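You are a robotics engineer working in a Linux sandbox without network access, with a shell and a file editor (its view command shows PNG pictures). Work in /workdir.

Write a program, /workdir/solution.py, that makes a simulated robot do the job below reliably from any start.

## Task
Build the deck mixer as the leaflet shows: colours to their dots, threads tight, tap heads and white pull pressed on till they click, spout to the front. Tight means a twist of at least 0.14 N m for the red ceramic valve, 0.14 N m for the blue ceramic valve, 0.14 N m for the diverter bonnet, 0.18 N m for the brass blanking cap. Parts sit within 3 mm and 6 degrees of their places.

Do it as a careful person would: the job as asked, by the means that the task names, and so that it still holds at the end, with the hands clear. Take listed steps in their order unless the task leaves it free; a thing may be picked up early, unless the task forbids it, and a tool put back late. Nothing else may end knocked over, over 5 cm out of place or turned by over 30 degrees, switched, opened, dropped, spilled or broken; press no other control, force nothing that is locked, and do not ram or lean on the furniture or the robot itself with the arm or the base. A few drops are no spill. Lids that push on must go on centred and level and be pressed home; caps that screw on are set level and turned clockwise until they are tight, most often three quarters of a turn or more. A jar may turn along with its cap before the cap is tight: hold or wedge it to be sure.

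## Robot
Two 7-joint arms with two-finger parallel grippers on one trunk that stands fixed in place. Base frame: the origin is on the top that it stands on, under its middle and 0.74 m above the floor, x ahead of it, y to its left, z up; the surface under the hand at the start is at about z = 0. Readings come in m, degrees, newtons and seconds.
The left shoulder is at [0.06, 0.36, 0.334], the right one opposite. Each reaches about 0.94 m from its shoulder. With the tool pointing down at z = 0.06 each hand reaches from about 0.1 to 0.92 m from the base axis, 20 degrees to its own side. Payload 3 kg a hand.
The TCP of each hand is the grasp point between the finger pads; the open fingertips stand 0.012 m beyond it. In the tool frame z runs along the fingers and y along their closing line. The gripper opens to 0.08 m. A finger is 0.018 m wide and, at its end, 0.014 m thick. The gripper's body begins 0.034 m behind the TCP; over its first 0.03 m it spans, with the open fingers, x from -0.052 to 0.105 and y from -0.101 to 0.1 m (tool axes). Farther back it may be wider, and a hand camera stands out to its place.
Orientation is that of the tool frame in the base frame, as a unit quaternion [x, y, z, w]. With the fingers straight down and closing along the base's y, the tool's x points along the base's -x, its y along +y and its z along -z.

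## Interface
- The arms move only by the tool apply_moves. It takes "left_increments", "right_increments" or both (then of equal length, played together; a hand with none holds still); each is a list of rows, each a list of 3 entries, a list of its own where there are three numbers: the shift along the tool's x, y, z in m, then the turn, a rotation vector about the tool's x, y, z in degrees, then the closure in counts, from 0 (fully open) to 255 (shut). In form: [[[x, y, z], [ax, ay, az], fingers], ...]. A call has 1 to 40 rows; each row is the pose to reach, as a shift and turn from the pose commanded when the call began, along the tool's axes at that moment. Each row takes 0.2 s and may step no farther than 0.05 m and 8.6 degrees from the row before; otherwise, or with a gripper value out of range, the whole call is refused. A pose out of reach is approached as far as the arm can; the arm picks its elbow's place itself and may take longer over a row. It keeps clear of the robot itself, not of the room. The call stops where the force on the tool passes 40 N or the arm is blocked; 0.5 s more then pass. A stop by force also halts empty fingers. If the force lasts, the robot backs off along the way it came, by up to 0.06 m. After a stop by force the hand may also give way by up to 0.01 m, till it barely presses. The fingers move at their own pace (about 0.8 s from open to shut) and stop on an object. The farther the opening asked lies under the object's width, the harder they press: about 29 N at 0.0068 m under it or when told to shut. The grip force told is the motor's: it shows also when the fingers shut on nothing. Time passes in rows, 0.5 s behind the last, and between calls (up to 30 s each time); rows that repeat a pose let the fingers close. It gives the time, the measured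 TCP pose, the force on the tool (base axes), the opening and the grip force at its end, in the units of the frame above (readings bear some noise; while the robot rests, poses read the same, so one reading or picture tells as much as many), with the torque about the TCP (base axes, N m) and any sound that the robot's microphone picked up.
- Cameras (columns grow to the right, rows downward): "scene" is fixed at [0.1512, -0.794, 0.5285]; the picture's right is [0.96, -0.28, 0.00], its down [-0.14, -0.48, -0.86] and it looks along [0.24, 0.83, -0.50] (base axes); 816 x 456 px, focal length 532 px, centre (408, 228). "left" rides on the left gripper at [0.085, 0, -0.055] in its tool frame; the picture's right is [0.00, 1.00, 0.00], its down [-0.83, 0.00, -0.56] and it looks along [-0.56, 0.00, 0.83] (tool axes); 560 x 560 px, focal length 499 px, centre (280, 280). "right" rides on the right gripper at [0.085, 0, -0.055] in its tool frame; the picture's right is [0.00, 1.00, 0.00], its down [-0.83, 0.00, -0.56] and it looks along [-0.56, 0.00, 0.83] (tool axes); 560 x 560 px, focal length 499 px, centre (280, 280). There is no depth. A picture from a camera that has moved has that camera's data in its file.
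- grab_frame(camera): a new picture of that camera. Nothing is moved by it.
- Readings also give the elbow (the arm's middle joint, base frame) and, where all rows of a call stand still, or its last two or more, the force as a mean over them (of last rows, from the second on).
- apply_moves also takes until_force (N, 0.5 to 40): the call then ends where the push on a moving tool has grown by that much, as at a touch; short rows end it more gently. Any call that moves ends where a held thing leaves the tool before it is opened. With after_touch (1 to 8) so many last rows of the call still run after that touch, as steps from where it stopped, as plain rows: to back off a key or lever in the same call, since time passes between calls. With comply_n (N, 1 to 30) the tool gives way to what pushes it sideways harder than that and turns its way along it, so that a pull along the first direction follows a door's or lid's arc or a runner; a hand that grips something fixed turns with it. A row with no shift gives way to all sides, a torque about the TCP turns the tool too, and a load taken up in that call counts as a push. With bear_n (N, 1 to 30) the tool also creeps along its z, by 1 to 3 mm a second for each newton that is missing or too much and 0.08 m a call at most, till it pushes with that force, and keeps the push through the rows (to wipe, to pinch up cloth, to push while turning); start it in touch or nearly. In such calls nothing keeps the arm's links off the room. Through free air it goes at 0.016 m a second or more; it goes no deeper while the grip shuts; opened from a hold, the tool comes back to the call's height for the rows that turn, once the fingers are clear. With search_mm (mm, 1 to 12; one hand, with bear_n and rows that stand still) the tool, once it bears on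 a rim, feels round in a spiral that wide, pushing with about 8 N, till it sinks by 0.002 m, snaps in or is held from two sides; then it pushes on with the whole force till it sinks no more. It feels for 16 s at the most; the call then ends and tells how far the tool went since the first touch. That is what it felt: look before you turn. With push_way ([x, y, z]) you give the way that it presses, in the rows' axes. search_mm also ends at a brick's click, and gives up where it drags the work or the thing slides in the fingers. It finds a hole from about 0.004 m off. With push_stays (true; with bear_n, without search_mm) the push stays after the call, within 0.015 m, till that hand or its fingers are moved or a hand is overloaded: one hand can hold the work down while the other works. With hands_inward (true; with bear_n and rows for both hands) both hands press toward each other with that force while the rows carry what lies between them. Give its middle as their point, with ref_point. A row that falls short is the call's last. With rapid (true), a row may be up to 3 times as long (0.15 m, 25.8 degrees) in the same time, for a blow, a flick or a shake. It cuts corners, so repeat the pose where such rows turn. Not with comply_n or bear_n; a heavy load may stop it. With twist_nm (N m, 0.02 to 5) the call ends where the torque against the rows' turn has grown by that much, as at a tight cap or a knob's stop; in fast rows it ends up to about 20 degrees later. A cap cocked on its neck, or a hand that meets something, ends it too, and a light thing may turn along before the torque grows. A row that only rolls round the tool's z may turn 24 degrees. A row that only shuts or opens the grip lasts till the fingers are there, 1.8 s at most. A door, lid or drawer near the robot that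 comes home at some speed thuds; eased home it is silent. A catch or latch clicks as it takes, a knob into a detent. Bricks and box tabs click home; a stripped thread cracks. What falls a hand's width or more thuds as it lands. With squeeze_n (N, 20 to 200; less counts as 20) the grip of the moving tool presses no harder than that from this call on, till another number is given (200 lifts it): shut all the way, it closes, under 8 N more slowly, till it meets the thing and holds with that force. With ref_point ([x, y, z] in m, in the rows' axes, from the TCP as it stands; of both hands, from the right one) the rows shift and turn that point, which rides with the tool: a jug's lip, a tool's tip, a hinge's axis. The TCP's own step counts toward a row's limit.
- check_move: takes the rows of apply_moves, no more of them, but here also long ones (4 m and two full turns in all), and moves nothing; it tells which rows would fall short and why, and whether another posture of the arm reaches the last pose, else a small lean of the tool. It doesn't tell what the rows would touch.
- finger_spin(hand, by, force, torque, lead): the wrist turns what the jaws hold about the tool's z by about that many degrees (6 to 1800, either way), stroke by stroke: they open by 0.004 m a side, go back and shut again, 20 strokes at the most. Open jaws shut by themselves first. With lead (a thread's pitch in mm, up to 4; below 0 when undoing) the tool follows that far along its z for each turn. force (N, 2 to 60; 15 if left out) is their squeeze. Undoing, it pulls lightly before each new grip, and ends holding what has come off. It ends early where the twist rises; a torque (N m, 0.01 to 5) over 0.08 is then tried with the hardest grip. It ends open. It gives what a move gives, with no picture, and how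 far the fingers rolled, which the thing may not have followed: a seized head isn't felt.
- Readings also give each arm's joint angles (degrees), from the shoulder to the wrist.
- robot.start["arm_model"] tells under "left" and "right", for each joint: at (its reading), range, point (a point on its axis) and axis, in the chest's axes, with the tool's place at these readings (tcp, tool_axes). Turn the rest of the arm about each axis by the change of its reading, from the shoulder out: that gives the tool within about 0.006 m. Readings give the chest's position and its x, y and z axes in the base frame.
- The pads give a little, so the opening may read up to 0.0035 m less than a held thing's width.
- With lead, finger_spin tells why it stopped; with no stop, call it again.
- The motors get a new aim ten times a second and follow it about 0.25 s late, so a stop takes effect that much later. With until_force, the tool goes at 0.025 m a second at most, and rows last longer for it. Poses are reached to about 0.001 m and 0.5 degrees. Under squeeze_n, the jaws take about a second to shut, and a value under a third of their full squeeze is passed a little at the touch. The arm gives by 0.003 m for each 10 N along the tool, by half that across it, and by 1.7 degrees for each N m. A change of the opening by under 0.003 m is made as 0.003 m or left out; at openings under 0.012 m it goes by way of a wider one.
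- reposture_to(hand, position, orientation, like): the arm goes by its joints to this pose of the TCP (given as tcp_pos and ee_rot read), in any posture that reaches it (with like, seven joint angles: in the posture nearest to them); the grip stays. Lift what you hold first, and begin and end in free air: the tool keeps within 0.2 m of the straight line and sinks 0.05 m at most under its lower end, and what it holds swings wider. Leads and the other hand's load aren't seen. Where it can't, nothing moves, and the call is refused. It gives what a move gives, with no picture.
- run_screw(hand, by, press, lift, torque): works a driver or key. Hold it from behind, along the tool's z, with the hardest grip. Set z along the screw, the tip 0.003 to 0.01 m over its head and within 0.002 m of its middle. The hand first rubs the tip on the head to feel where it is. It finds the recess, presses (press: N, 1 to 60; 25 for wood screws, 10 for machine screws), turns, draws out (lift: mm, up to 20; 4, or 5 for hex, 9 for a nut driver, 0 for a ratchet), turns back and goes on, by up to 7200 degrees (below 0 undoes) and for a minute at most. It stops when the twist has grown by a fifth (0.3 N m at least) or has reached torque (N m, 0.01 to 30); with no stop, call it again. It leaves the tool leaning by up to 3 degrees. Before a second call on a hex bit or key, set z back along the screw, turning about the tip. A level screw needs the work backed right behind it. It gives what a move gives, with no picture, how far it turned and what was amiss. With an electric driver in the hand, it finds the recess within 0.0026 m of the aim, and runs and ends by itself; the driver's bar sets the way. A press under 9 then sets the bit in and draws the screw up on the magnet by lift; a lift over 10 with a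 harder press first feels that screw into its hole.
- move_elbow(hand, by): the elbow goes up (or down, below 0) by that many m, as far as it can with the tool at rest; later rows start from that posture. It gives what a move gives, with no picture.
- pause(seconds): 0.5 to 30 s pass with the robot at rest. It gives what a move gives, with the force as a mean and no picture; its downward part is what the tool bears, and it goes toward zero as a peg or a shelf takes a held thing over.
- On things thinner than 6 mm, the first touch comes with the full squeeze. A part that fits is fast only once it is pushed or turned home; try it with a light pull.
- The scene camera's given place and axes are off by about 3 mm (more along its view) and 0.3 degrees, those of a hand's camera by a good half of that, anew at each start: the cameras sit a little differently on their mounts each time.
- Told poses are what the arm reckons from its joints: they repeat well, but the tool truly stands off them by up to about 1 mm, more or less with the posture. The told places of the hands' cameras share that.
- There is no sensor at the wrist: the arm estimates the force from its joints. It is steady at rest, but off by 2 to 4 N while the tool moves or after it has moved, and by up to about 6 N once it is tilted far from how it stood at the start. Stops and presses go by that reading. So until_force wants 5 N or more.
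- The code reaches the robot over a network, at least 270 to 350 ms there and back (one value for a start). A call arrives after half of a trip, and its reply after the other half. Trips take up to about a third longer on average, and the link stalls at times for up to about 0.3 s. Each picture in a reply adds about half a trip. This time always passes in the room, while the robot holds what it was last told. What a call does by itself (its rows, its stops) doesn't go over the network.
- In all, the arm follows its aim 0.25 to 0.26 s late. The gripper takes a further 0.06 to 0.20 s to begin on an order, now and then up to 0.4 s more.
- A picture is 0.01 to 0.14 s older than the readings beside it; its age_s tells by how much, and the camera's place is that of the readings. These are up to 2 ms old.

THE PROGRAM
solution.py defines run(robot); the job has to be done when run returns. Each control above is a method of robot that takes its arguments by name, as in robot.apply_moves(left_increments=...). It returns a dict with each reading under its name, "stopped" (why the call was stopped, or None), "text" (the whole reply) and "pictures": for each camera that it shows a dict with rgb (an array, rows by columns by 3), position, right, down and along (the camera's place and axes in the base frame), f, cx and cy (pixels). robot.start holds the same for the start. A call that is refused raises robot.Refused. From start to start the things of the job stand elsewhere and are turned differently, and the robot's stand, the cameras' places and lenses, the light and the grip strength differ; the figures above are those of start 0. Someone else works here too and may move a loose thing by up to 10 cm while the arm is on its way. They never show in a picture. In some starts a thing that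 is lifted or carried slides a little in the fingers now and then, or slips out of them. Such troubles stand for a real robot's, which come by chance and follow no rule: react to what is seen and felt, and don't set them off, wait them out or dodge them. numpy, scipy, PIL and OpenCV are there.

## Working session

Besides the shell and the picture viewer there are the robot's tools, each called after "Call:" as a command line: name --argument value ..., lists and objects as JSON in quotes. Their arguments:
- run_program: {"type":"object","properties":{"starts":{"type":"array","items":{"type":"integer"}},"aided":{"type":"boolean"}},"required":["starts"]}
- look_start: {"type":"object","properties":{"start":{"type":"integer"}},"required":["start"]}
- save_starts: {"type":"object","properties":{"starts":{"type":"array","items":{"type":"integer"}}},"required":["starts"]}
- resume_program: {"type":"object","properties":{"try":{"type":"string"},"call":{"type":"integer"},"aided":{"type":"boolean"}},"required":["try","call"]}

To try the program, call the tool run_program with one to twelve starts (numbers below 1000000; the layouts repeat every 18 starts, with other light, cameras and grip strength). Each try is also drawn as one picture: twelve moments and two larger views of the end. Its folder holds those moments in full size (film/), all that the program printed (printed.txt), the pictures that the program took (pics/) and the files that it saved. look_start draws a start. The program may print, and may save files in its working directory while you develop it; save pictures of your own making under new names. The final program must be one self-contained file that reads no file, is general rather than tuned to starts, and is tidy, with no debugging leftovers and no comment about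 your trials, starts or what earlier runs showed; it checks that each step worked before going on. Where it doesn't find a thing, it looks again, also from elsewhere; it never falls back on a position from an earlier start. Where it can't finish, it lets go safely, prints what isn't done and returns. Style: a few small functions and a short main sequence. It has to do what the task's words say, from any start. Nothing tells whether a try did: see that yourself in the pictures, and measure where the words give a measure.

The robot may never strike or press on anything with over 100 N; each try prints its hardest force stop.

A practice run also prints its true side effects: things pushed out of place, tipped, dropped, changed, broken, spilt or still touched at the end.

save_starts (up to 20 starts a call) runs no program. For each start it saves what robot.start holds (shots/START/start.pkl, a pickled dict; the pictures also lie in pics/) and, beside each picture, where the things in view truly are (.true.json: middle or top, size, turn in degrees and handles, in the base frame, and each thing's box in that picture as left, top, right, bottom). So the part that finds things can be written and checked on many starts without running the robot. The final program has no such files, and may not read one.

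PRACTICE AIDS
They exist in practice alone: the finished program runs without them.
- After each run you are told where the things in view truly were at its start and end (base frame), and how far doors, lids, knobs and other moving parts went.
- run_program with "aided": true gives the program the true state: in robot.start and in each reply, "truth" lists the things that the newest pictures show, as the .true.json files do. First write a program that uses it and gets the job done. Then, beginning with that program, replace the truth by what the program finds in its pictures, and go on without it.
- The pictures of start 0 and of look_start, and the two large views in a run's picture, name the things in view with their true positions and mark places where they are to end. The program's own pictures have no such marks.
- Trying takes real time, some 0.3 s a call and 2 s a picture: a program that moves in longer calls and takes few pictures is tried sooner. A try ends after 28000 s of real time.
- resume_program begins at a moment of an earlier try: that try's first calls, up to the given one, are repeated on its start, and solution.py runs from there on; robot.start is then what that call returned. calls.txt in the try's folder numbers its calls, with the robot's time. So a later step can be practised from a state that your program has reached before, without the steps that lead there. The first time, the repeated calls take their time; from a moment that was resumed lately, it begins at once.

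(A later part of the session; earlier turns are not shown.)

```bash
cd /workdir; ls; ls src dev; wc -l src/*; cat dev/build.sh
```

```text
dev
pics
runs
shots
solution.py
src
start0
dev:
aid.py
build.sh
c1.py
c2.py
cal.pkl
data.py
dry.sh
e1.py
e10.py
e11.py
e12.py
e13.py
e14.py
e15.py
e16.py
e17.py
e2.py
e3.py
e4.py
e5.py
e6.py
e7.py
e8.py
e9.py
fake.py
job0.py
kin0.py
lib0.py
looks.txt
lst.py
m1.py
m2.py
mont.py
o1.py
o10.py
o2.py
o3.py
o4.py
o5.py
o6.py
o7.py
o8.py
o9.py
old
s1.py
s1.sh
s10.py
s2.py
s3.py
s4.py
s5.py
s6.py
s7.py
s8.py
s9.py
samples.pkl
t0.pkl
t1.pkl
t10.pkl
t11.pkl
t12.pkl
t13.pkl
t14.pkl
t15.pkl
t16.pkl
t17.pkl
t2.pkl
t3.pkl
t4.pkl
t5.pkl
t6.pkl
t7.pkl
t8.pkl
t9.pkl
teyes.py
truth.py
v0.py
v1.py
v2.py
vis.py

src:
a_geom.py
b_parts.py
c_arm.py
d_view.py
e_find.py
f_plan.py
g_work.py
   59 src/a_geom.py
  251 src/b_parts.py
  338 src/c_arm.py
  225 src/d_view.py
  244 src/e_find.py
  110 src/f_plan.py
  446 src/g_work.py
 1673 total
cd /workdir && cat src/a_geom.py src/b_parts.py src/c_arm.py src/f_plan.py src/g_work.py dev/truth.py dev/teyes.py dev/$1 > solution.py && python3 -c "import solution"
```

```bash
cd /workdir; cat src/a_geom.py src/b_parts.py
```

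```text
from collections import namedtuple
from functools import cached_property

import cv2
import numpy as np
from scipy.ndimage import map_coordinates
from scipy.sparse.csgraph import dijkstra
from scipy.spatial import cKDTree
from scipy.spatial.transform import Rotation

MM = 0.001
UP = np.array([0.0, 0.0, 1.0])


class Trouble(Exception):
    """A step did not work out; the caller may look again and retry."""


# ------------------------------------------------------------------ geometry

def unit(v):
    return v / (np.linalg.norm(v, axis=-1, keepdims=True) + 1e-12)


def turn(axis, degrees):
    return Rotation.from_rotvec(unit(np.array(axis, float)) * degrees, degrees=True).as_matrix()


def swing(a, b):
    """The least rotation that takes direction a to direction b."""
    return turn(np.cross(a, b), angle(a, b))


def angle(a, b):
    return np.degrees(np.arccos(np.clip(unit(a) @ unit(b), -1, 1)))


def heading(v):
    return np.degrees(np.arctan2(v[1], v[0]))


def tool(yaw, pitch=0.0):
    """Tool axes with the fingers down; the camera looks toward yaw, and pitch swings the fingers that way."""
    return turn(UP, yaw) @ turn([0, 1, 0], -pitch) @ np.diag([-1.0, 1.0, -1.0])


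def frame(axis):
    """A rotation whose z is the given axis."""
    x = unit(np.cross([0.0, 1.0, 0.0] if abs(axis[1]) < 0.9 else [1.0, 0.0, 0.0], axis))
    return np.c_[x, np.cross(axis, x), axis]


def lattice(*ranges):
    return np.stack(np.meshgrid(*ranges, indexing='ij'), -1).reshape(-1, len(ranges))


def ring(radius, height, count):
    a = np.linspace(0, 2 * np.pi, count, endpoint=False)
    return np.c_[radius * np.cos(a), radius * np.sin(a), np.full(count, height)]


# ------------------------------------------------------------------ the parts

GRAIN = 0.00015
MATERIALS = ['brass', 'chrome', 'mirror', 'red', 'blue', 'green', 'black', 'white', 'paper']


def painted(points, material):
    """The points, with the number of their material as a fourth column."""
    return np.c_[points, np.full(len(points), MATERIALS.index(material.strip('~')))]


class Kind:
    """A sort of part, round about its z. Its outline runs in mm from the foot outward, up and inward again.

    Each corner is (radius, height, the material that leads up to it). A '~' marks a face whose edges are vague.
    """

    def __init__(self, name, outline, grip=0, side_grip=0, count=1):
        self.name, self.count = name, count
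        self.grip, self.side_grip = grip * MM, side_grip * MM  # TCP heights for taking it standing, and lying
        self.corners = np.array([corner[:2] for corner in outline], float) * MM
        self.faces = [(a, b, corner[2]) for a, b, corner in zip(self.corners, self.corners[1:], outline[1:])]
        self.radius, self.height = self.corners.max(0)
        self.base = self.corners[self.corners[:, 1] == 0, 0].max()
        self.width = 2 * max(a[0] for a, b, _ in self.faces if b[1] > max(a[1], min(self.grip, self.height) - 0.008))
        self.section = np.zeros((600, 200), np.uint8)  # the solid, by height and radius, in steps of GRAIN
        cv2.fillPoly(self.section, [np.int32(np.round(self.corners / GRAIN)) + [0, 1]], 1)
        self.section = cv2.erode(self.section, np.ones((5, 5)))
        self.points = np.concatenate([ring(r, z, int(r / 0.0007) + 1) for a, b, _ in self.faces
                                      for r, z in np.linspace(a, b, int(np.linalg.norm(b - a) / 0.005) + 2)])
        self.hull = np.concatenate([ring(r, z, 20) for r, z in self.corners if r > 0])
        self.skin = self.stored = self.cover()  # `stored` is how it looks on the bench

    def cover(self, count=2500):
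        """Painted points, spread evenly over the surface."""
        areas = np.array([(a[0] + b[0]) * np.linalg.norm(b - a) for a, b, _ in self.faces])
        skin = []
        for (a, b, material), n in zip(self.faces, np.int32(count * areas / areas.sum() + 0.5)):
            share, bearing = (np.arange(n) + 0.5) / n, 2.39996 * np.arange(n)
            r = np.sqrt(a[0] ** 2 + share * (b[0] ** 2 - a[0] ** 2))
            skin.append(painted(np.c_[r * np.cos(bearing), r * np.sin(bearing), a[1] + share * (b[1] - a[1])], material))
        return np.concatenate(skin)

    def edges(self, eye):
        """Points on the rims and on the sides' outlines as seen from the eye, and the edges' directions there."""
        points, tangents = [], []
        for (a, b, material), following in zip(self.faces, self.faces[1:] + self.faces[:1]):
            if b[0] > 0 and '~' not in material + following[2]:
                points.append(ring(*b, int(b[0] / 0.00022)))
                tangents.append(unit(np.cross(UP, points[-1])))
            if a[0] == b[0] < np.hypot(*eye[:2]) and b[1] > a[1] and '~' not in material:
                for side in (-1, 1):
                    bearing = np.arctan2(eye[1], eye[0]) + side * np.arccos(a[0] / np.hypot(*eye[:2]))
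                    step = 0.0014 / max(np.sin(np.radians(angle(eye, UP))), 0.1)
                    points.append(np.array([(a[0] * np.cos(bearing), a[0] * np.sin(bearing), z)
                                            for z in np.arange(a[1] + step / 2, b[1], step)]).reshape(-1, 3))
                    tangents.append(UP + 0 * points[-1])
        return np.concatenate(points), np.concatenate(tangents)

    def hides(self, points, eye):
        """Which of the points this solid hides from the eye."""
        toward, middle = unit(eye - points), UP * self.height / 2
        size = np.hypot(self.radius, self.height / 2)
        reach = np.maximum(((middle - points) * toward).sum(1)[:, None] + np.linspace(-size, size, 48), 0.0008)
        way = points[:, None] + reach[..., None] * toward[:, None]
        return self.section[np.clip(way[..., 2] / GRAIN + 1.5, 0, 599).astype(int),
                            np.clip(np.hypot(way[..., 0], way[..., 1]) / GRAIN + 0.5, 0, 199).astype(int)].any(1)


def valve(colour):
    return Kind(f'{colour} ceramic valve', [
        (0, 0), (10, 0, 'brass'), (11, 1, 'brass'), (11, 6, 'brass'), (14.3, 6, 'brass~'), (14.3, 20, 'brass~'),
        (9, 20, 'brass'), (9, 30.9, colour), (8, 31.9, colour), (4, 31.9, colour), (4, 44, 'brass'), (3, 45, 'brass'),
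        (0, 45, 'brass')], 35, 21)


def tap_head(colour):
    return Kind(f'{colour} tap head', [
        (0, 12), (4.3, 12, 'black'), (4.3, 0, 'black'), (18, 0, 'chrome'), (20.5, 2.5, 'mirror'), (20.5, 10, 'mirror~'),
        (21.2, 10, colour), (21.2, 16.4, colour), (20.5, 16.4, colour), (20.5, 23, 'mirror~'), (18, 25.9, 'chrome'),
        (14, 25.9, 'chrome'), (14, 26.9, colour), (0, 26.9, colour)], 22, 16)


SEAL = Kind('black seat seal', [
    (5, 0), (10, 0, 'black'), (11, 0.9, 'black'), (11, 9.1, 'black'), (10, 10, 'black'), (5, 10, 'black'), (5, 0, 'black')],
    17, 8, count=2)
RED_VALVE, BLUE_VALVE, RED_HEAD, BLUE_HEAD = valve('red'), valve('blue'), tap_head('red'), tap_head('blue')
PISTON = Kind('diverter piston', [
    (0, 0), (7.2, 0, 'brass'), (8.2, 1, 'brass'), (8.2, 4, 'brass'), (8.2, 7.5, 'black'), (8.2, 11.2, 'brass'),
    (7.3, 12, 'brass'), (4.3, 12, 'brass'), (4.3, 34, 'brass'), (3.1, 35, 'brass'), (3.1, 42.3, 'brass'), (2.4, 43, 'brass'),
    (0, 43, 'brass')], 34, 28)
CHECK = Kind('green check valve', [
    (0, 0), (6.1, 0, 'green'), (7.3, 1.2, 'green'), (7.3, 10.6, 'green'), (7.3, 13.3, 'black'), (7.3, 22.8, 'green'),
    (6.1, 24, 'green'), (0, 24, 'green')], 28, 17)
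BONNET = Kind('diverter bonnet', [
    (14, 0), (16, 0, 'chrome'), (17.5, 1.4, 'mirror'), (17.5, 14.6, 'mirror'), (15.9, 16.2, 'chrome'), (5.1, 16.2, 'chrome'),
    (5.1, 12, 'mirror'), (14, 12, 'mirror'), (14, 0, 'mirror')], 17, 12)
CAP = Kind('brass blanking cap', [
    (0, 18), (13.5, 18, 'brass'), (13.5, 0, 'brass'), (16.6, 0, 'brass'), (16.6, 19.6, 'brass'), (15.3, 20.9, 'brass'),
    (0, 20.9, 'brass')], 20, 14)
SHROUD = Kind('chrome shroud', [
    (20, 0), (23, 0, 'chrome'), (23, 33.4, 'mirror'), (19.5, 37, 'chrome'), (9.8, 37, 'chrome'), (9.8, 33, 'mirror'),
    (20, 33, 'black'), (20, 0, 'black')], 33, 22, count=2)
PULL = Kind('white diverter pull', [
    (0, 8), (3.2, 8, 'white'), (3.2, 0, 'white'), (9.5, 0, 'white'), (11, 1.5, 'white'), (11, 14, 'white'), (7, 18, 'white'),
    (0, 18, 'white')], 15.5, 12)
HOLDER = Kind('spout holder', [(12, 0), (18, 0, 'black'), (18, 24, 'black'), (12, 24, 'black'), (12, 0, 'black')])


class Spout(Kind):
    """A round foot and collar, and a tube that arches toward the spout's -x."""

    TUBE = 0.0105
    LEAN = turn([0, 1, 0], -3.3)  # at rest it leans toward its outlet

    def __init__(self):
        super().__init__('swivel spout', [(0, 0), (11, 0, 'brass'), (11, 25, 'brass'), (16, 25, 'chrome'), (16, 30, 'mirror'),
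                                          (10.5, 35, 'chrome'), (10.5, 72, 'mirror~'), (0, 72, 'mirror~')], 91)
        bend = np.linspace(0, np.pi / 2, 9)
        self.arch = MM * np.array([(0, 0, 72), (0, 0, 80)] + [(30 * np.cos(a) - 30, 0, 88.5 + 30 * np.sin(a)) for a in bend]
                                  + [(x, 0, 118.5) for x in range(-37, -74, -6)]
                                  + [(-77.5 - 20 * np.sin(a), 0, 98.5 + 20 * np.cos(a)) for a in bend[::2]]
                                  + [(-97.5, 0, z) for z in (92, 86, 80)])
        tube = np.concatenate([a + k * (b - a) + ring(self.TUBE, 0, 24) @ frame(unit(b - a)).T
                               for a, b in zip(self.arch, self.arch[1:]) for k in (0, 0.33, 0.67)])
        self.points = np.r_[self.points, tube[::5]]
        self.skin = np.r_[self.skin[self.skin[:, 2] > 0.024][::2], painted(tube, 'chrome')]
        self.stored = np.r_[HOLDER.skin[::3], self.skin]

    def hides(self, points, eye):
        aside = np.cross(self.arch - points[:, None], unit(eye - points)[:, None])
        return super().hides(points, eye) | (np.linalg.norm(aside, axis=2) < self.TUBE + 0.002).any(1)


SPOUT = Spout()
KINDS = [SEAL, RED_VALVE, BLUE_VALVE, PISTON, CHECK, BONNET, CAP, SHROUD, RED_HEAD, BLUE_HEAD, PULL, SPOUT]


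class Part:
    """One part, and where it is: its foot and its axes."""

    def __init__(self, kind, foot, axes):
        self.kind, self.foot, self.axes = kind, np.array(foot, float), axes

    @property
    def axis(self):
        return self.axes[:, 2]

    @property
    def tilt(self):
        return angle(self.axis, UP)

    @property
    def lies(self):
        return 50 < self.tilt < 130

    @property
    def middle(self):
        return self.foot + self.axis * self.kind.height / 2

    @property
    def points(self):
        return self.foot + self.kind.points @ self.axes.T

    @property
    def skin(self):
        return np.c_[self.foot + self.kind.skin[:, :3] @ self.axes.T, self.kind.skin[:, 3]]

    def edges(self, eye):
        points, tangents = self.kind.edges((eye - self.foot) @ self.axes)
        return self.foot + points @ self.axes.T, tangents @ self.axes.T

    def hides(self, points, eye):
        return self.kind.hides((points - self.foot) @ self.axes, (eye - self.foot) @ self.axes)

    def seen_from(self, p, R):
        return Part(self.kind, R.T @ (self.foot - p), R.T @ self.axes)

    def carried_by(self, p, R):
        return Part(self.kind, p + R @ self.foot, R @ self.axes)


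def boss(site, bore, radius, top, material, chamfer=1.0):
    rise = top - DECK
    outline = [(radius, rise - 1.4 * chamfer), (radius - chamfer, rise), (bore + 1.1, rise), (bore, rise - 1.5), (bore, 0)]
    return Part(Kind('boss', [(bore, 0), (radius, 0, material + '~')] + [(*corner, material) for corner in outline]),
                np.r_[site, DECK] * MM, np.eye(3))


def dot(site, colour):
    return Part(Kind('dot', [(0, 0), (7.8, 0, colour), (7.8, 0.4, colour), (0, 0.4, colour)]), np.r_[site, DECK] * MM, np.eye(3))


# The mixer body, in mm about its central boss, with x to the rear and y toward the red dot.
DECK = 36
HOT, COLD, MIDDLE, DIVERTER, OUTLET = (0, 100), (0, -100), (0, 0), (42, 36), (42, -36)
FEATURES = [boss(HOT, 12, 19, 52, 'brass'), boss(COLD, 12, 19, 52, 'brass'), boss(MIDDLE, 11.9, 17.9, 61, 'chrome', 0.1),
            boss(DIVERTER, 8.9, 14, 54, 'brass'), boss(OUTLET, 7.9, 13, 52.3, 'brass'),
            dot((-14, 60), 'red'), dot((-14, -60), 'blue')]
DECK_TOP = np.array([p for p in lattice(np.arange(-32, 68, 2), np.arange(-134, 135, 2), [DECK])
                     if p[0] < 33 or abs(p[1]) < 57]) * MM
MAT_HALF, MAT_TOP = np.array([0.14, 0.35]), 0.006
SHEET = np.array([[0.134, 0, 0.265], [0, 0.21, 0]])  # the leaflet, from the middle of its lower edge: up it, and to its side
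LEAFLET = lattice(np.linspace(0, 1, 80), np.linspace(-1, 1, 120)) @ SHEET


class Bench:
    """What is known of the things on the bench, and a cloud of points that the arms keep away from."""

    def __init__(self):
        self.loose, self.fitted = [], []  # fitted parts are kept in the body's frame
        self.body = self.mat = self.leaflet = None  # each a place and axes
        self.holder, self.arms, self.sweeps = None, [], 0
        self.update()

    def on_body(self, site, height=0.0):
        return self.body[0] + self.body[1] @ np.r_[site, height] * MM

    @property
    def assembly(self):
        """The body's features and the fitted parts, in the base frame."""
        return [part.carried_by(*self.body) for part in FEATURES + self.fitted]

    @property
    def limits(self):
        """How far ahead and to either side the arms may go; the bench ends a little behind the leaflet."""
        return np.array([self.leaflet[0][0] + 0.15 if self.leaflet else 0.68, 0.86])

    def mat_depth(self, points):
        """How far inside the mat's edge the points lie."""
        return (MAT_HALF - np.abs((points - self.mat[0]) @ self.mat[1])[..., :2]).min(-1)

    def ground(self, points):
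        return MAT_TOP * (self.mat_depth(points) > 0)

    def update(self, without=None):
        clouds = [lattice(np.arange(-0.13, 0.08, 0.02), [-0.04, 0, 0.04], np.arange(0, 0.11, 0.02))]  # the clamp
        clouds += [part.points for part in self.loose if part is not without]
        if self.leaflet:
            clouds.append(self.leaflet[0] + LEAFLET[::11] @ self.leaflet[1].T)
        else:
            clouds.append(lattice(np.arange(0.46, 0.7, 0.03), np.arange(-0.5, 0.5, 0.03), [0.1, 0.265]))
        if self.body:
            clouds.append(self.body[0] + np.r_[DECK_TOP[::5], DECK_TOP[::7] - UP * 0.016] @ self.body[1].T)
            clouds += [part.points for part in self.assembly]
        if self.holder is not None:
            clouds += [self.holder + ring(0.018, z, 24) for z in (0.01, 0.024)]
        self.points = np.concatenate(clouds)
        self.tree = cKDTree(self.points)
```

```bash
cd /workdir; cat src/c_arm.py
```

```text
# ------------------------------------------------------------------ the arms

CAMERA_PLACE = np.array([0.085, 0.0, -0.055])
CAMERA_ALONG = np.array([-0.562, 0.0, 0.827])
FINGERTIP = 0.0115
# Boxes in the tool frame: centre and half size in mm, and their turn about the tool's y.
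HAND_BOXES = [((0, 0, -52), (22, 103, 18), 0), ((0, 0, -90), (31, 105, 22), 0), ((0, 0, -135), (45, 98, 23), 0),
              ((-38, 0, -63), (16, 22, 19), 0), ((92, 0, -66), (14, 16, 14), -34), ((55, 0, -82), (30, 8, 8), -20)]
EASY_POSTURE = np.array([15.0, 10.0, 0.0, 130.0, 0.0, 45.0, 0.0])
OVERHEAD = np.array([0.0, -25.0, 0.0, 140.0, 0.0, 65.0])
PARKED = np.array([0.0, -30.0, 0.0, 65.0, 0.0, 60.0, 0.0])
UNFLIPPED = [-360, -360, -360, -360, -132, -6, -360], [360, 360, 360, 360, 132, 360, 360]  # the wrist never folds over
ROOMY = 0.03  # with less clearance than this the links are moved along straight, checked lines only
JOINT_WEIGHT = np.array([1.0, 1.0, 0.8, 0.8, 0.5, 0.5, 0.3])


def hand_boxes(opening, load=()):
    side = opening / 2 / MM
    fingers = [((0, s * (side + y), z), half, 0) for s in (-1, 1)
               for y, z, half in ((7, 2.3, (9, 7, 9.2)), (14, -11, (10, 6, 4.5)), (18, -25, (10.5, 9, 9.5)))]
    boxes = HAND_BOXES + fingers + list(load)
    return [(np.array(c) * MM, np.array(h) * MM, turn([0, 1, 0], a)) for c, h, a in boxes]


def hand_clearance(p, R, boxes, points):
    """Least distance, up to 0.03 m, between the points and the hand at each of the poses p, R."""
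    p, R = np.reshape(p, (-1, 3)), np.reshape(R, (-1, 3, 3))
    gap = np.full(len(p), 0.03)
    for i in range(len(p)):
        local = (points - p[i]) @ R[i]
        local = local[(np.abs(local[:, :2]).max(1) < 0.16) & (np.abs(local[:, 2]) < 0.19)]
        for centre, half, axes in boxes if len(local) else ():
            out = np.abs((local - centre) @ axes) - half
            out = out[(out[:, 0] < 0.03) & (out[:, 1] < 0.03) & (out[:, 2] < 0.03)]
            if len(out):
                gap[i] = min(gap[i], (np.linalg.norm(np.maximum(out, 0), axis=1) + np.minimum(out.max(1), 0)).min())
    return gap


def hand_floor(p, R, boxes):
    """The lowest corner of every box of the hand, as (poses, boxes, 3)."""
    p, R = np.reshape(p, (-1, 1, 3)), np.reshape(R, (-1, 3, 3))
    corners = []
    for centre, half, axes in boxes:
        A = R @ axes
        corners.append(R @ centre - np.einsum('nij,nj->ni', A, half * np.where(A[:, 2] < 0, -1, 1)))
    return p + np.stack(corners, 1)


class Chain:
    """Kinematics of one arm, and spheres that cover it."""

    def __init__(self, model, chest):
        self.at = np.array(model['at'])
        self.low, self.high = np.clip(np.array(model['range']).T, *UNFLIPPED)
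        self.point, self.axis = np.array(model['point']) + chest, unit(np.array(model['axis']))
        self.tcp, self.axes = np.array(model['tcp']) + chest, np.array(model['tool_axes']).T
        self.cross = np.array([np.cross(np.eye(3), a) for a in self.axis])
        shoulder, upper, elbow, wrist = self.point[[0, 2, 3, 4]]
        fore = self.axis[4] * np.sign(self.axis[4] @ (wrist - elbow))
        side = self.axis[5] * self.axis[0, 2]
        balls = [(0, shoulder + k * self.axis[1], 0.064) for k in (-0.065, 0, 0.065)]
        balls += [(0, shoulder - k * UP, r) for k, r in ((0.08, 0.066), (0.15, 0.064), (0.22, 0.075), (0.3, 0.1))]
        balls += [(1, shoulder + k * (upper - shoulder), 0.062) for k in (0.3, 0.55, 0.8)]
        balls += [(2, elbow + k * self.axis[3], 0.062) for k in (-0.05, 0.05)]
        balls += [(3, wrist - k * fore, 0.061) for k in (0.31, 0.23)]
        balls += [(4, wrist - k * fore + s * side, r) for k, s, r in
                  ((0.17, 0.05, 0.052), (0.11, 0.08, 0.038), (0.06, 0.085, 0.042), (0, 0.07, 0.06), (0, 0, 0.058))]
        balls += [(6, self.tcp - k * self.axes[:, 2], 0.05) for k in (0.235, 0.18)]
        self.links = len(balls)
        balls += [(6, self.tcp + self.axes @ (0, y, z), 0.042) for y in (-0.07, 0, 0.07) for z in (-0.065, -0.12)]
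        balls += [(6, self.tcp + self.axes @ c, r) for c, r in
                  (((0.092, 0, -0.066), 0.025), ((-0.04, 0, -0.062), 0.028), ((0, 0.03, -0.01), 0.03),
                   ((0, -0.03, -0.01), 0.03))]
        self.link, self.centre, self.radius = (np.array(column) for column in zip(*balls))

    def frames(self, q):
        q = np.radians(np.atleast_2d(q) - self.at)[:, :, None, None]
        R, t, Rs, ts = np.eye(3)[None], 0.0, [], []
        for i, K in enumerate(self.cross):
            Q = np.eye(3) + np.sin(q[:, i]) * K + (1 - np.cos(q[:, i])) * (K @ K)
            t = t + (R @ (self.point[i] - Q @ self.point[i])[..., None])[..., 0]
            R = R @ Q
            Rs.append(R)
            ts.append(t)
        return np.stack(Rs, 1), np.stack(ts, 1)

    def pose(self, q):
        R, t = self.frames(q)
        return R[:, 6] @ self.tcp + t[:, 6], R[:, 6] @ self.axes

    def spheres(self, q):
        R, t = self.frames(q)
        return np.einsum('nkij,kj->nki', R[:, self.link], self.centre) + t[:, self.link]

    def solve(self, p, goal, q, rounds=30, margin=5):
        """Joint angles for a pose from each of the seeds q, and which of them reach it."""
        q = np.array(np.atleast_2d(q), float)
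        for _ in range(rounds):
            R, t = self.frames(q)
            tcp = R[:, 6] @ self.tcp + t[:, 6]
            twist = Rotation.from_matrix(goal @ np.swapaxes(R[:, 6] @ self.axes, 1, 2)).as_rotvec()
            error = np.c_[p - tcp, 0.3 * twist]
            if np.abs(error).max() < 1e-4:
                break
            axes = np.einsum('nkij,kj->nki', R, self.axis)
            J = np.concatenate([np.cross(axes, tcp[:, None] - np.einsum('nkij,kj->nki', R, self.point) - t),
                                0.3 * axes], 2)
            for _ in range(2):
                step = np.degrees(J @ np.linalg.solve(np.swapaxes(J, 1, 2) @ J + 2e-4 * np.eye(6), error[..., None]))
                step = step[..., 0]
                J = J * ~(((q <= self.low + margin) & (step < 0)) | ((q >= self.high - margin) & (step > 0)))[..., None]
            step *= np.minimum(1, 30 / (np.abs(step).max(1, keepdims=True) + 1e-9))
            q = np.clip(q + step, self.low + margin, self.high - margin)
        return q, np.linalg.norm(error, axis=1) < 0.001

    def strain(self, q):
        """How awkward the postures are: near the joints' ends, or far from an easy posture."""
        room = np.minimum(q - self.low, self.high - q)
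        return (np.maximum(0, 22 - room) ** 2).sum(-1) / 6 + np.abs(q - EASY_POSTURE) @ [0, 0.1, 0.3, 0, 0.3, 0, 0.05]


class Arm:
    """One arm: its readings, planned travel by the joints, and straight moves of the tool."""

    def __init__(self, robot, hand, readings, bench):
        self.robot, self.hand, self.readings, self.bench = robot, hand, readings, bench
        self.chain = Chain(readings['arm_model'][hand], np.array(readings['chest position']))
        self.random = np.random.default_rng(0)
        self.grip, self.way_out, self.seeds, self.heard = 0, [], [], ''
        self.held = None  # the part in the fingers, in the tool's frame
        self.camera_shift, self.mat_tone = np.zeros(3), None

    def read(self, name):
        return np.array(self.readings[self.hand + '_' + name], float)

    @property
    def p(self):
        return self.read('tcp_pos')

    @property
    def R(self):
        return Rotation.from_quat(self.read('ee_rot')).as_matrix()

    @property
    def q(self):
        return self.read('joint angles')

    @property
    def opening(self):
        return float(self.read('width'))

    @property
    def other(self):
        return next(arm for arm in self.bench.arms if arm is not self)

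    @property
    def load(self):
        """The box round the held part, in the tool's frame."""
        if not self.held:
            return ()
        points = self.held.points / MM
        return [((points.max(0) + points.min(0)) / 2, np.ptp(points, axis=0) / 2 * 0.9, 0)]

    def call(self, control, **arguments):
        try:
            reply = getattr(self.robot, control)(**arguments)
        except self.robot.Refused as refusal:
            raise Trouble(f'{control} was refused: {refusal}')
        self.readings.update(reply)
        self.heard += ''.join(line for line in reply['text'].splitlines() if line.startswith('heard'))
        return reply

    def rows(self, rows, **options):
        """Plays rows of (shift, turn) in the tool's axes. Tells whether they ended at a touch or twist that was asked for."""
        for first in range(0, len(rows), 40):
            done = rows[first - 1] if first else (np.zeros(3), np.zeros(3))
            back = Rotation.from_rotvec(done[1], degrees=True).inv()
            part = [[back.apply(np.array(shift) - done[0]).tolist(),
                     (back * Rotation.from_rotvec(spin, degrees=True)).as_rotvec(degrees=True).tolist(), self.grip]
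                    for shift, spin in rows[first:first + 40]]
            stop = self.call('apply_moves', **{self.hand + '_increments': part}, **options)['stopped']
            if stop and ('asked' in stop or 'search_mm' in options):
                return True
            if stop:
                raise Trouble(stop)
        return False

    def line(self, p, R=None, speed=0.15, spin=35.0):
        shift = self.R.T @ (p - self.p)
        twist = np.zeros(3) if R is None else Rotation.from_matrix(self.R.T @ R).as_rotvec(degrees=True)
        n = int(np.ceil(max(np.linalg.norm(shift) / speed, np.linalg.norm(twist) / spin, 0.2) * 5 - 1e-6))
        return [(shift * k / n, twist * k / n) for k in range(1, n + 1)]

    def move(self, p, R=None, speed=0.15, spin=35.0, settle=0, **options):
        rows = self.line(p, R, speed, spin)
        return self.rows(rows + rows[-1:] * settle, **options)

    def roll(self, degrees, rate, **options):
        return self.rows([(np.zeros(3), UP * a) for a in np.linspace(0, degrees, int(degrees / rate) + 2)[1:]], **options)

    def stay(self, count, **options):
        return self.rows([(np.zeros(3), np.zeros(3))] * count, **options)

    def set_opening(self, opening):
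        self.grip = int(round(255 * np.clip(1 - opening / 0.08, 0, 1)))

    def shut(self, squeeze):
        self.grip = 255
        self.stay(3, squeeze_n=squeeze)

    def reaches(self, poses):
        rows = [[shift.tolist(), twist.tolist(), self.grip] for shift, twist in (self.line(*pose)[-1] for pose in poses)]
        return 'fall short' not in self.robot.check_move(**{self.hand + '_increments': rows})['text']

    def link_clearance(self, q, other):
        """Least gap of the links to the room and the table, and of the whole arm to itself and the other arm."""
        chain, n = self.chain, self.chain.links
        balls = chain.spheres(q)
        moving, near, far = (chain.link >= 2) & (np.arange(len(chain.link)) < n), chain.link <= 1, chain.link >= 4
        gaps = [self.bench.tree.query(balls[:, moving], distance_upper_bound=0.15)[0] - chain.radius[moving],
                balls[:, moving, 2] - chain.radius[moving] - 0.01,
                (self.bench.limits - np.abs(balls[..., :2])).min(2) - chain.radius + 0.01]
        for ours, centres, radii in ((far, balls[:, near], chain.radius[near]),
                                     (slice(n, None), balls[:, chain.link == 3], chain.radius[chain.link == 3]),
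                                     (chain.link >= 1, self.other.chain.spheres(other), chain.radius)):
            apart = np.linalg.norm(balls[:, ours, None] - centres[:, None], axis=-1)
            gaps.append((apart - chain.radius[ours, None] - radii - 0.01).reshape(len(balls), -1))
        return np.concatenate(gaps, 1).min(1)

    def can_shift(self, shift):
        """Whether the tool can go straight by this shift, clear of everything."""
        q, boxes = self.q, hand_boxes(self.opening, self.load)
        for p in self.p + np.linspace(0.25, 1, 4)[:, None] * shift:
            q, good = self.chain.solve(p, self.R, q)
            gaps = [self.link_clearance(q, self.other.q), hand_clearance(p, self.R, boxes, self.bench.points),
                    hand_floor(p, self.R, boxes)[0, :, 2] - MAT_TOP]
            if not good[0] or np.concatenate(gaps).min() < 0.005:
                return False
        return True

    def postures(self, poses, count=24):
        """Clear postures that run through the poses in turn, as (cost, angles at the last pose), best first."""
        chain = self.chain
        q = EASY_POSTURE + self.random.uniform(-1, 1, (count, 7)) * [90, 60, 110, 35, 150, 50, 130]
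        q[:2 + len(self.seeds)] = [self.q, EASY_POSTURE] + self.seeds
        cost, least = np.zeros(count), np.full(count, 1.0)
        for i, (p, R) in enumerate(poses):
            last, (q, good) = q, chain.solve(p, R, q)
            least = np.minimum(least, self.link_clearance(q, PARKED))
            if i == 0 and good.any():
                self.seeds = [q[good][least[good].argmax()]] + self.seeds[:5]
            good &= (least > 0) & ((i == 0) | (np.abs(q - last)[:, :6].max(1) < 40))
            q, cost, least = q[good], (cost + chain.strain(q) / len(poses))[good], least[good]
            if not good.any():
                return []
        cost += np.abs(q - self.q) @ JOINT_WEIGHT / 16 + np.interp(least, [0, 0.012, ROOMY, 0.05], [400, 150, 25, 0])
        return sorted(zip(cost, q), key=lambda pair: pair[0])

    def path_to(self, goal, barred):
        """A short chain of postures to the goal, joined by clear straight joint moves that avoid the barred ones; or None."""
        chain, boxes, other = self.chain, hand_boxes(self.opening, self.load), self.other.q

        def clearance(q):
            p, R = chain.pose(q)
            lowest = hand_floor(p, R, boxes)[..., 2].min(1)
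            tall = self.bench.points[self.bench.points[:, 2] > lowest.min() - 0.03]
            return np.min([self.link_clearance(q, other) - 0.005, lowest - 0.006, hand_clearance(p, R, boxes, tall)], 0)

        def clear(a, b):
            q = np.linspace(a, b, int(np.abs(b - a).max() / 2.5) + 2)
            away = np.abs(q[:, None] - ends).max(2)
            if any(((np.abs(q - bad).max(1) < 8) & (away.min(1) > 8)).any() for bad in barred):
                return False
            return (clearance(q) >= np.minimum((allowed + away * 0.0004).min(1), 0.02)).all()

        def route_through(nodes):
            nodes = np.r_[ends, nodes[clearance(nodes) > 0.0199]]
            cost, known = np.linalg.norm((nodes[:, None] - nodes) * JOINT_WEIGHT, axis=2) + 15, set()
            for _ in range(500):
                before, route = dijkstra(cost, indices=1, return_predecessors=True)[1], [0]
                while route[-1] > 1 or len(route) == 1:
                    route.append(before[route[-1]])
                if route[-1] != 1:
                    break
                for i, j in zip(route, route[1:]):
                    if (i, j) not in known and not clear(nodes[i], nodes[j]):
                        cost[i, j] = cost[j, i] = 0
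                        break
                    known.add((i, j))
                else:
                    return nodes[route]

        ends = np.array([self.q, goal])
        allowed = np.minimum(clearance(ends), 0.02) - 0.002
        p, R = chain.pose(ends)
        lifted = np.concatenate([chain.solve(p + UP * rise, R, ends)[0] for rise in (0.04, 0.08, 0.14, 0.2)])
        turned = np.c_[np.tile(OVERHEAD, (6, 1)), np.repeat(ends[:, 6], 3)]
        turned[:, 0] = np.tile([ends[0, 0], ends[:, 0].mean(), ends[1, 0]], 2)
        spread = self.random.normal(size=(200, 7)) * self.random.uniform(0.2, 1.3, (200, 1)) * [25, 20, 25, 18, 25, 22, 25]
        between = ends[0] + self.random.uniform(0, 1, (200, 1)) * (ends[1] - ends[0]) + spread - [0, 10, 0, 5, 0, 0, 0]
        for nodes in (np.r_[lifted, turned], np.r_[lifted, turned, np.clip(between, chain.low + 6, chain.high - 6)]):
            path = route_through(nodes)
            if path is not None:
                return path

    def travel(self, goal):
        """Goes by the joints to the goal posture, in hops short enough to keep to the planned way. False if there is none."""
        barred = []
        while self.way_out:
            self.move(*self.way_out.pop(0), speed=0.1)
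        for _ in range(8):
            if np.abs(goal - self.q).max() < 3:
                return True
            path = self.path_to(goal, barred)
            if path is None:
                continue
            longest = 55 / (1 + len(barred) / 4)
            for q in [q for a, b in zip(path, path[1:])
                      for q in np.linspace(a, b, int(np.abs(b - a)[:6].max() / longest) + 2)[1:]]:
                p, R = self.chain.pose(q)
                try:
                    reply = self.call('reposture_to', hand=self.hand, position=p[0].tolist(), like=q.tolist(),
                                      orientation=Rotation.from_matrix(R[0]).as_quat().tolist())
                except Trouble:
                    barred += [q, (q + self.q) / 2]
                    break
                if reply['stopped']:
                    raise Trouble(reply['stopped'])
            else:
                return True
        return False

    def go(self, goal):
        """Parks the other arm and travels."""
        return self.other.travel(PARKED) and self.travel(goal)
```

```bash
cd /workdir; cat src/d_view.py; cat dev/looks.txt | head -c 1500; wc dev/looks.txt
```

```text
# ------------------------------------------------------------------ pictures

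CAUTION = 0.012  # how dearly an edge fit pays for straying from what was expected
TONE_AXES = np.float32([[1 / 3, 1, 0], [1 / 3, -1, 1], [1 / 3, 0, -1]])  # brightness, red over green, green over blue
# How each material looks beside the mat, as a mixture of (per cent, mean tone, spread of tone), in hundredths.
#LOOKS
SUREST = [1.5 if name == 'mirror' else 4 for name in MATERIALS]  # what mirrors the ground looks much like a shadow
ANYTHING = 0.25  # the likelihood of a tone that belongs to nothing known


def likelihood(tones, material):
    total = ANYTHING
    for share, *rest in np.float32(LOOKS[material]).reshape(-1, 7) / 100:
        mean, spread = np.reshape(rest, (2, 3))
        total = total + share / spread.prod() / 15.75 * np.exp(((tones - mean) ** 2) @ (-0.5 / spread ** 2))
    return total


class View:
    """A picture of a hand's camera. Its colours are kept as logarithms, so that light and cast merely shift them."""

    def __init__(self, picture, arm):
        self.arm, self.p, self.R, self.opening = arm, arm.p, arm.R, arm.opening
        self.held = [arm.held.carried_by(arm.p, arm.R)] if arm.held else []
        self.place = np.array(picture['position'])
        self.axes = unit(np.array([picture['right'], picture['down'], picture['along']]))
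        self.f, self.centre = picture['f'], np.array([picture['cx'], picture['cy']]) - 0.5
        self.tone = np.log(cv2.GaussianBlur(picture['rgb'].astype(np.float32), (0, 0), 0.8) + 30)
        self.size = np.array(self.tone.shape[1::-1])

    @property
    def eye(self):
        return self.place + self.R @ self.arm.camera_shift

    @cached_property
    def clear(self):
        """The pixels that the fingers leave free."""
        mask = np.pad(np.ones(self.size[::-1] - 2, np.uint8), 1)
        for centre, half, axes in hand_boxes(self.opening)[len(HAND_BOXES):]:
            corners = self.project(self.p + (centre + (half + 0.0015) * lattice(*[(-1, 1)] * 3)) @ self.R.T)
            cv2.fillConvexPoly(mask, cv2.convexHull(np.int32(corners)), 0)
        return mask

    @cached_property
    def evidence(self):
        """For each pixel, the log odds of each material against the ground; then of bare ground, then of the mat."""
        tones = self.tone @ TONE_AXES - self.arm.mat_tone
        mat, wood, *others = (likelihood(tones, material) for material in ['mat', 'wood'] + MATERIALS)
        odds = np.clip(np.log(np.dstack(others) / (mat + wood - ANYTHING)[..., None]), -3, SUREST)
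        bare = np.minimum(0, np.log(mat + wood - ANYTHING) - 1) * 1.7
        return np.float16(np.dstack([odds, bare, np.tanh(np.log(mat / wood))]) * self.clear[..., None])

    def disregard(self, points, keep=('brass', 'red', 'blue', 'green')):
        """Takes the evidence, but for that of some materials, out of the picture of something that is no loose part."""
        points = points[(points - self.eye) @ self.axes[2] > 0.03]
        if len(points):
            mask = np.zeros_like(self.clear)
            cv2.fillConvexPoly(mask, cv2.convexHull(np.int32(self.project(points))), 1)
            self.evidence[mask > 0] *= [name in keep for name in MATERIALS + ['bare', 'mat']]

    def project(self, points):
        local = (points - self.eye) @ self.axes.T
        return self.centre + self.f * local[..., :2] / np.maximum(local[..., 2:], 0.01)

    def cells(self, points):
        """Row and column of the points' pixels; outside the picture, those of its blank border."""
        pixels = np.clip(self.project(points) + 0.5, 0, self.size - 1).astype(int)
        return pixels[..., 1], pixels[..., 0]

    def at(self, image, pixels):
        """The image's values at pixels given as (rows, columns, 2)."""
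        return cv2.remap(image, np.float32(pixels), None, cv2.INTER_LINEAR, borderMode=cv2.BORDER_REPLICATE)

    def sees(self, points, things=()):
        """Which points are in the picture, and hidden neither by the things nor by the fingers and what they hold."""
        pixels = self.project(points)
        seen = ((pixels > 3) & (pixels < self.size - 4)).all(1)
        start, toward = (points - self.p) @ self.R, (self.eye - points) @ self.R
        for centre, half, axes in hand_boxes(self.opening)[len(HAND_BOXES):]:
            low, high = np.sort([(centre + side * (half + 0.0008) - start) / toward for side in (-1, 1)], 0)
            seen &= (low.max(1) > high.min(1)) | (high.min(1) < 0)
        for thing in [*things, *self.held]:
            seen[seen] = ~thing.hides(points[seen], self.eye)
        return seen


def sprite(view, skin, p, R):
    """What the view would show of a painted shape: its nearest point in each cell of a grid, and bare ground round it.

    Returns these points in the shape's frame, their materials, and the area in mm2 that each stands for.
    """
    origin, axes = view.axes @ (p - view.eye), view.axes @ R
    local = origin + skin[:, :3] @ axes.T
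    flat, depth = local[:, :2] / np.maximum(local[:, 2:], 0.01), local[:, 2].mean()
    low, high = flat.min(0), flat.max(0)
    cell = np.sqrt((high - low).prod() * 14 / len(skin))
    cells = np.int32((flat - low) / cell) + 2
    nearest, order = np.full(cells.max(0)[::-1] + 3, -1), np.argsort(-local[:, 2])
    nearest[cells[order, 1], cells[order, 0]] = order
    shown = nearest[nearest >= 0]
    solid = cv2.fillConvexPoly(np.zeros(nearest.shape, np.uint8), cv2.convexHull(cells[shown]), 1)
    rim = low + (np.argwhere(cv2.dilate(solid, np.ones((3, 3))) > solid)[:, ::-1] - 1.5) * cell
    points = np.r_[skin[shown, :3], (np.c_[rim, np.ones(len(rim))] * depth - origin) @ axes]
    return points, np.r_[skin[shown, 3], [len(MATERIALS)] * len(rim)].astype(int), (cell * depth / MM) ** 2


def match(views, skin, p, R):
    """How well the pictures show the shape at each of the poses p, R, which all lie near the first."""
    score = 0
    for view in views:
        points, materials, area = sprite(view, skin, p[0], R[0])
        odds = view.evidence[(*view.cells(p[:, None] + points @ np.swapaxes(R, 1, 2)), materials)]
        score = score + odds.sum(1, dtype=np.float32) * area / len(views)
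    return score


TRIALS = np.random.default_rng(0).normal(size=(120, 6)) * np.linspace(0, 1.3, 120)[:, None]
TRIALS[::2, 3:5] = 0


def search(views, skin, pivot, p, R, spread, settle=lambda p, R: (p, R, 0)):
    """Feels for the best match, shifting the shape and turning it about its pivot by about spread (mm and degrees).

    settle lets the poses come to rest, and tells what share of its score each loses. Returns the score and the pose.
    """
    for scale in (1, 0.7, 0.5, 0.35, 0.25, 0.15):
        steps = np.r_[TRIALS, -TRIALS[1:]] * spread * scale
        Rs = Rotation.from_rotvec(steps[:, 3:], degrees=True).as_matrix() @ R
        ps, Rs, loss = settle(p + R @ pivot + steps[:, :3] * MM - Rs @ pivot, Rs)
        scores = match(views, skin, ps, Rs)
        best = np.argmax(scores - loss * abs(scores[0]))
        p, R = ps[best], Rs[best]
    return scores[best], p, R


def edge_profiles(view, points, tangents, pivot, axes, span):
    """How fast the edge points move across their edges with each motion, and the picture's edges along those ways."""
    pixels = view.project(points)
    along = unit(view.project(points + 1e-4 * tangents) - pixels)
    across = along[:, ::-1] * [1, -1]
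    motions = [a * MM for a in axes.T] + [np.cross(a, points - pivot) * np.radians(1) for a in axes.T]
    rates = np.array([((view.project(points + 0.01 * m) - pixels) * across).sum(1) * 100 for m in motions])
    strips = pixels[:, None] + np.arange(-span, span + 0.1, 0.5)[:, None] * across[:, None]
    tones = sum(view.at(view.tone, strips + k * along[:, None]) for k in (-1.5, 0, 1.5)) / 3
    contrast = np.linalg.norm(tones[:, 3:] - tones[:, :-3], axis=2)
    return rates.T, (contrast >= cv2.dilate(contrast, np.ones((1, 5)))) * contrast ** 2 / (contrast ** 2 + 0.05 ** 2)


def snap(sights, axes, spread):
    """Moves an edge model onto the pictures' edges. Each sight is a view with edge points and their directions.

    The model may shift along the axes and turn about them, by about spread (mm and degrees).
    Returns the motion as a shift and a rotation, and the share of the edges that were met.
    """
    sights = [sight for sight in sights if len(sight[1]) > 20]
    if not sights:
        return np.zeros(3), np.eye(3), 0.0
    pivot = np.concatenate([points for _, points, _ in sights]).mean(0)
    span = int(max((2.5 * max(spread[:3]) + 1) * MM * view.f / np.linalg.norm(pivot - view.eye) for view, _, _ in sights)) + 6
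    rates, peaks = (np.concatenate(v) for v in zip(*(edge_profiles(*sight, pivot, axes, span) for sight in sights)))
    rates = (rates * spread).T
    trials = np.random.default_rng(0).normal(size=(80, 6)) * np.linspace(0, 1.6, 80)[:, None]
    rows, pairs = np.tile(np.float32(np.arange(len(peaks))), (80, 1)), (rates[:, None] * rates).reshape(36, -1)
    for width in np.geomspace(max(span / 7, 1.2), 0.9, 5):
        gaps = (np.arange(peaks.shape[1])[:, None] - np.arange(peaks.shape[1])) / 2
        kernel = np.exp(-0.5 * (gaps / width) ** 2)
        table = np.float32(np.dstack([peaks @ kernel, peaks @ (kernel * gaps)]))
        for _ in range(4):
            columns = np.float32(2 * (trials @ rates + span) - 1.5)
            met, pull = cv2.remap(table, columns, rows, cv2.INTER_LINEAR).transpose(2, 0, 1) / len(peaks)
            stiffness = 2 * CAUTION * width ** 2 / (1 + trials ** 2)
            normal = (met @ pairs.T).reshape(-1, 6, 6) + stiffness[:, None] * np.eye(6)
            trials += 1.3 * np.linalg.solve(normal, (pull @ rates.T - stiffness * trials)[..., None])[..., 0]
    best = np.argmax(met.sum(1) - CAUTION * np.log1p(trials ** 2).sum(1))
    shift, spin = (trials[best] * spread).reshape(2, 3) @ axes.T
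    spin = Rotation.from_rotvec(spin, degrees=True).as_matrix()
    return pivot + shift * MM - spin @ pivot, spin, met[best].sum()


# The outline of a finger pad's face as the hand's camera sees it: the tool's x and z in mm.
PAD = np.array([(6.7, 11.2), (2.9, 11.9), (2.4, 9.7), (-2.8, 12.1), (-7.5, 10.3), (-8.5, 5.5), (-4.8, 0.8), (-8.4, 0.7),
                (-8.2, -5.8)])


def along_lines(corners, step):
    """Points along a chain of straight lines, short of its corners, and the lines' directions."""
    shares = [np.linspace(0.12, 0.88, int(np.linalg.norm(b - a) / step) + 1)[:, None] for a, b in zip(corners, corners[1:])]
    return (np.concatenate([a + k * (b - a) for a, b, k in zip(corners, corners[1:], shares)]),
            np.concatenate([unit(b - a) + 0 * k for a, b, k in zip(corners, corners[1:], shares)]))


def camera_error(view):
    """How far the camera sits from where it is thought to, in the tool's axes; the open fingers show it."""
    face = np.insert(PAD, 1, 0, axis=1)
    points, tangents = along_lines(np.r_[[face[0] + [0, 9, 0]], face, [face[-1] + [0, 8, 0]]] * MM, 0.0007)
    points, tangents = (np.r_[v, v * [1, -1, 1]] @ view.R.T for v in (points + [0, view.opening / 2, 0], tangents))
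    shift = np.zeros(3)
    for spread in (2.5, 1.5, 0.5):
        shift += snap([(view, view.p + points + shift, tangents)], view.R, [spread] * 3 + [0] * 3)[0]
    return -shift @ view.R


def sight(view, points, tangents, things=()):
    seen = view.sees(points, things)
    return view, points[seen], tangents[seen]


def fit_edges(views, parts, axes, spread, others=()):
    """The motion that takes the parts, as one, onto their edges in the pictures, and the share of edges that it meets."""
    p, R = np.zeros(3), np.eye(3)
    for scale in (1, 0.6):
        moved = [part.carried_by(p, R) for part in parts]
        sights = [sight(view, *map(np.concatenate, zip(*(part.edges(view.eye) for part in moved))), moved + list(others))
                  for view in views]
        shift, spin, met = snap(sights, axes, np.array(spread) * scale)
        p, R = shift + spin @ p, spin @ R
    return p, R, met


def mat_tone(views):
    """The tone of the green mat in one camera's pictures."""
    tones = np.concatenate([view.tone[::4, ::4].reshape(-1, 3) for view in views]) @ TONE_AXES
    return np.median(tones[(tones[:, 1] < -0.15) & (tones[:, 2] > 0)], 0)
LOOKS = {
    'mat': [(3, -16, -4, -5, 16, 4, 2), (3, -12, 10, 0, 18, 6, 2), (94, -1, 0, 0, 11, 3, 2)],
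    'wood': [(1, 18, 35, -3, 20, 3, 2), (25, 38, 38, -1, 13, 2, 2), (27, 38, 40, 1, 12, 2, 2), (47, 39, 41, 2, 12, 2, 2)],
    'brass': [(14, -56, 23, 30, 14, 8, 12), (36, -10, 50, 36, 27, 8, 8), (43, 18, 32, 24, 25, 8, 5), (8, 41, 35, 0, 31, 7, 9)],
    'chrome': [(5, 0, 31, -7, 27, 17, 9), (25, 19, 17, -21, 25, 8, 4), (45, 39, 32, -12, 35, 5, 4), (25, 50, 17, -18, 30, 10, 8)],
    'mirror': [(6, -43, -4, -34, 16, 8, 14), (30, -29, 1, -1, 17, 6, 4), (42, 2, 29, -8, 32, 11, 6), (22, 12, 40, 2, 15, 4, 4)],
    'red': [(61, -14, 104, -18, 19, 12, 4), (39, -1, 71, -8, 44, 23, 6)],
    'blue': [(56, -10, 0, -57, 25, 10, 8), (44, 41, 25, -33, 22, 7, 11)],
    'green': [(41, -39, -15, 27, 17, 6, 6), (59, 6, -18, 23, 13, 5, 5)],
    'black': [(20, -63, 13, 8, 25, 18, 14), (80, -59, 27, -15, 23, 5, 4)],
    'white': [(22, 7, 25, -8, 16, 6, 4), (78, 60, 29, -13, 14, 4, 4)],
    'paper': [(11, 0, 32, -11, 16, 4, 4), (89, 44, 33, -10, 15, 3, 3)],
}
  13  232 1056 dev/looks.txt
```

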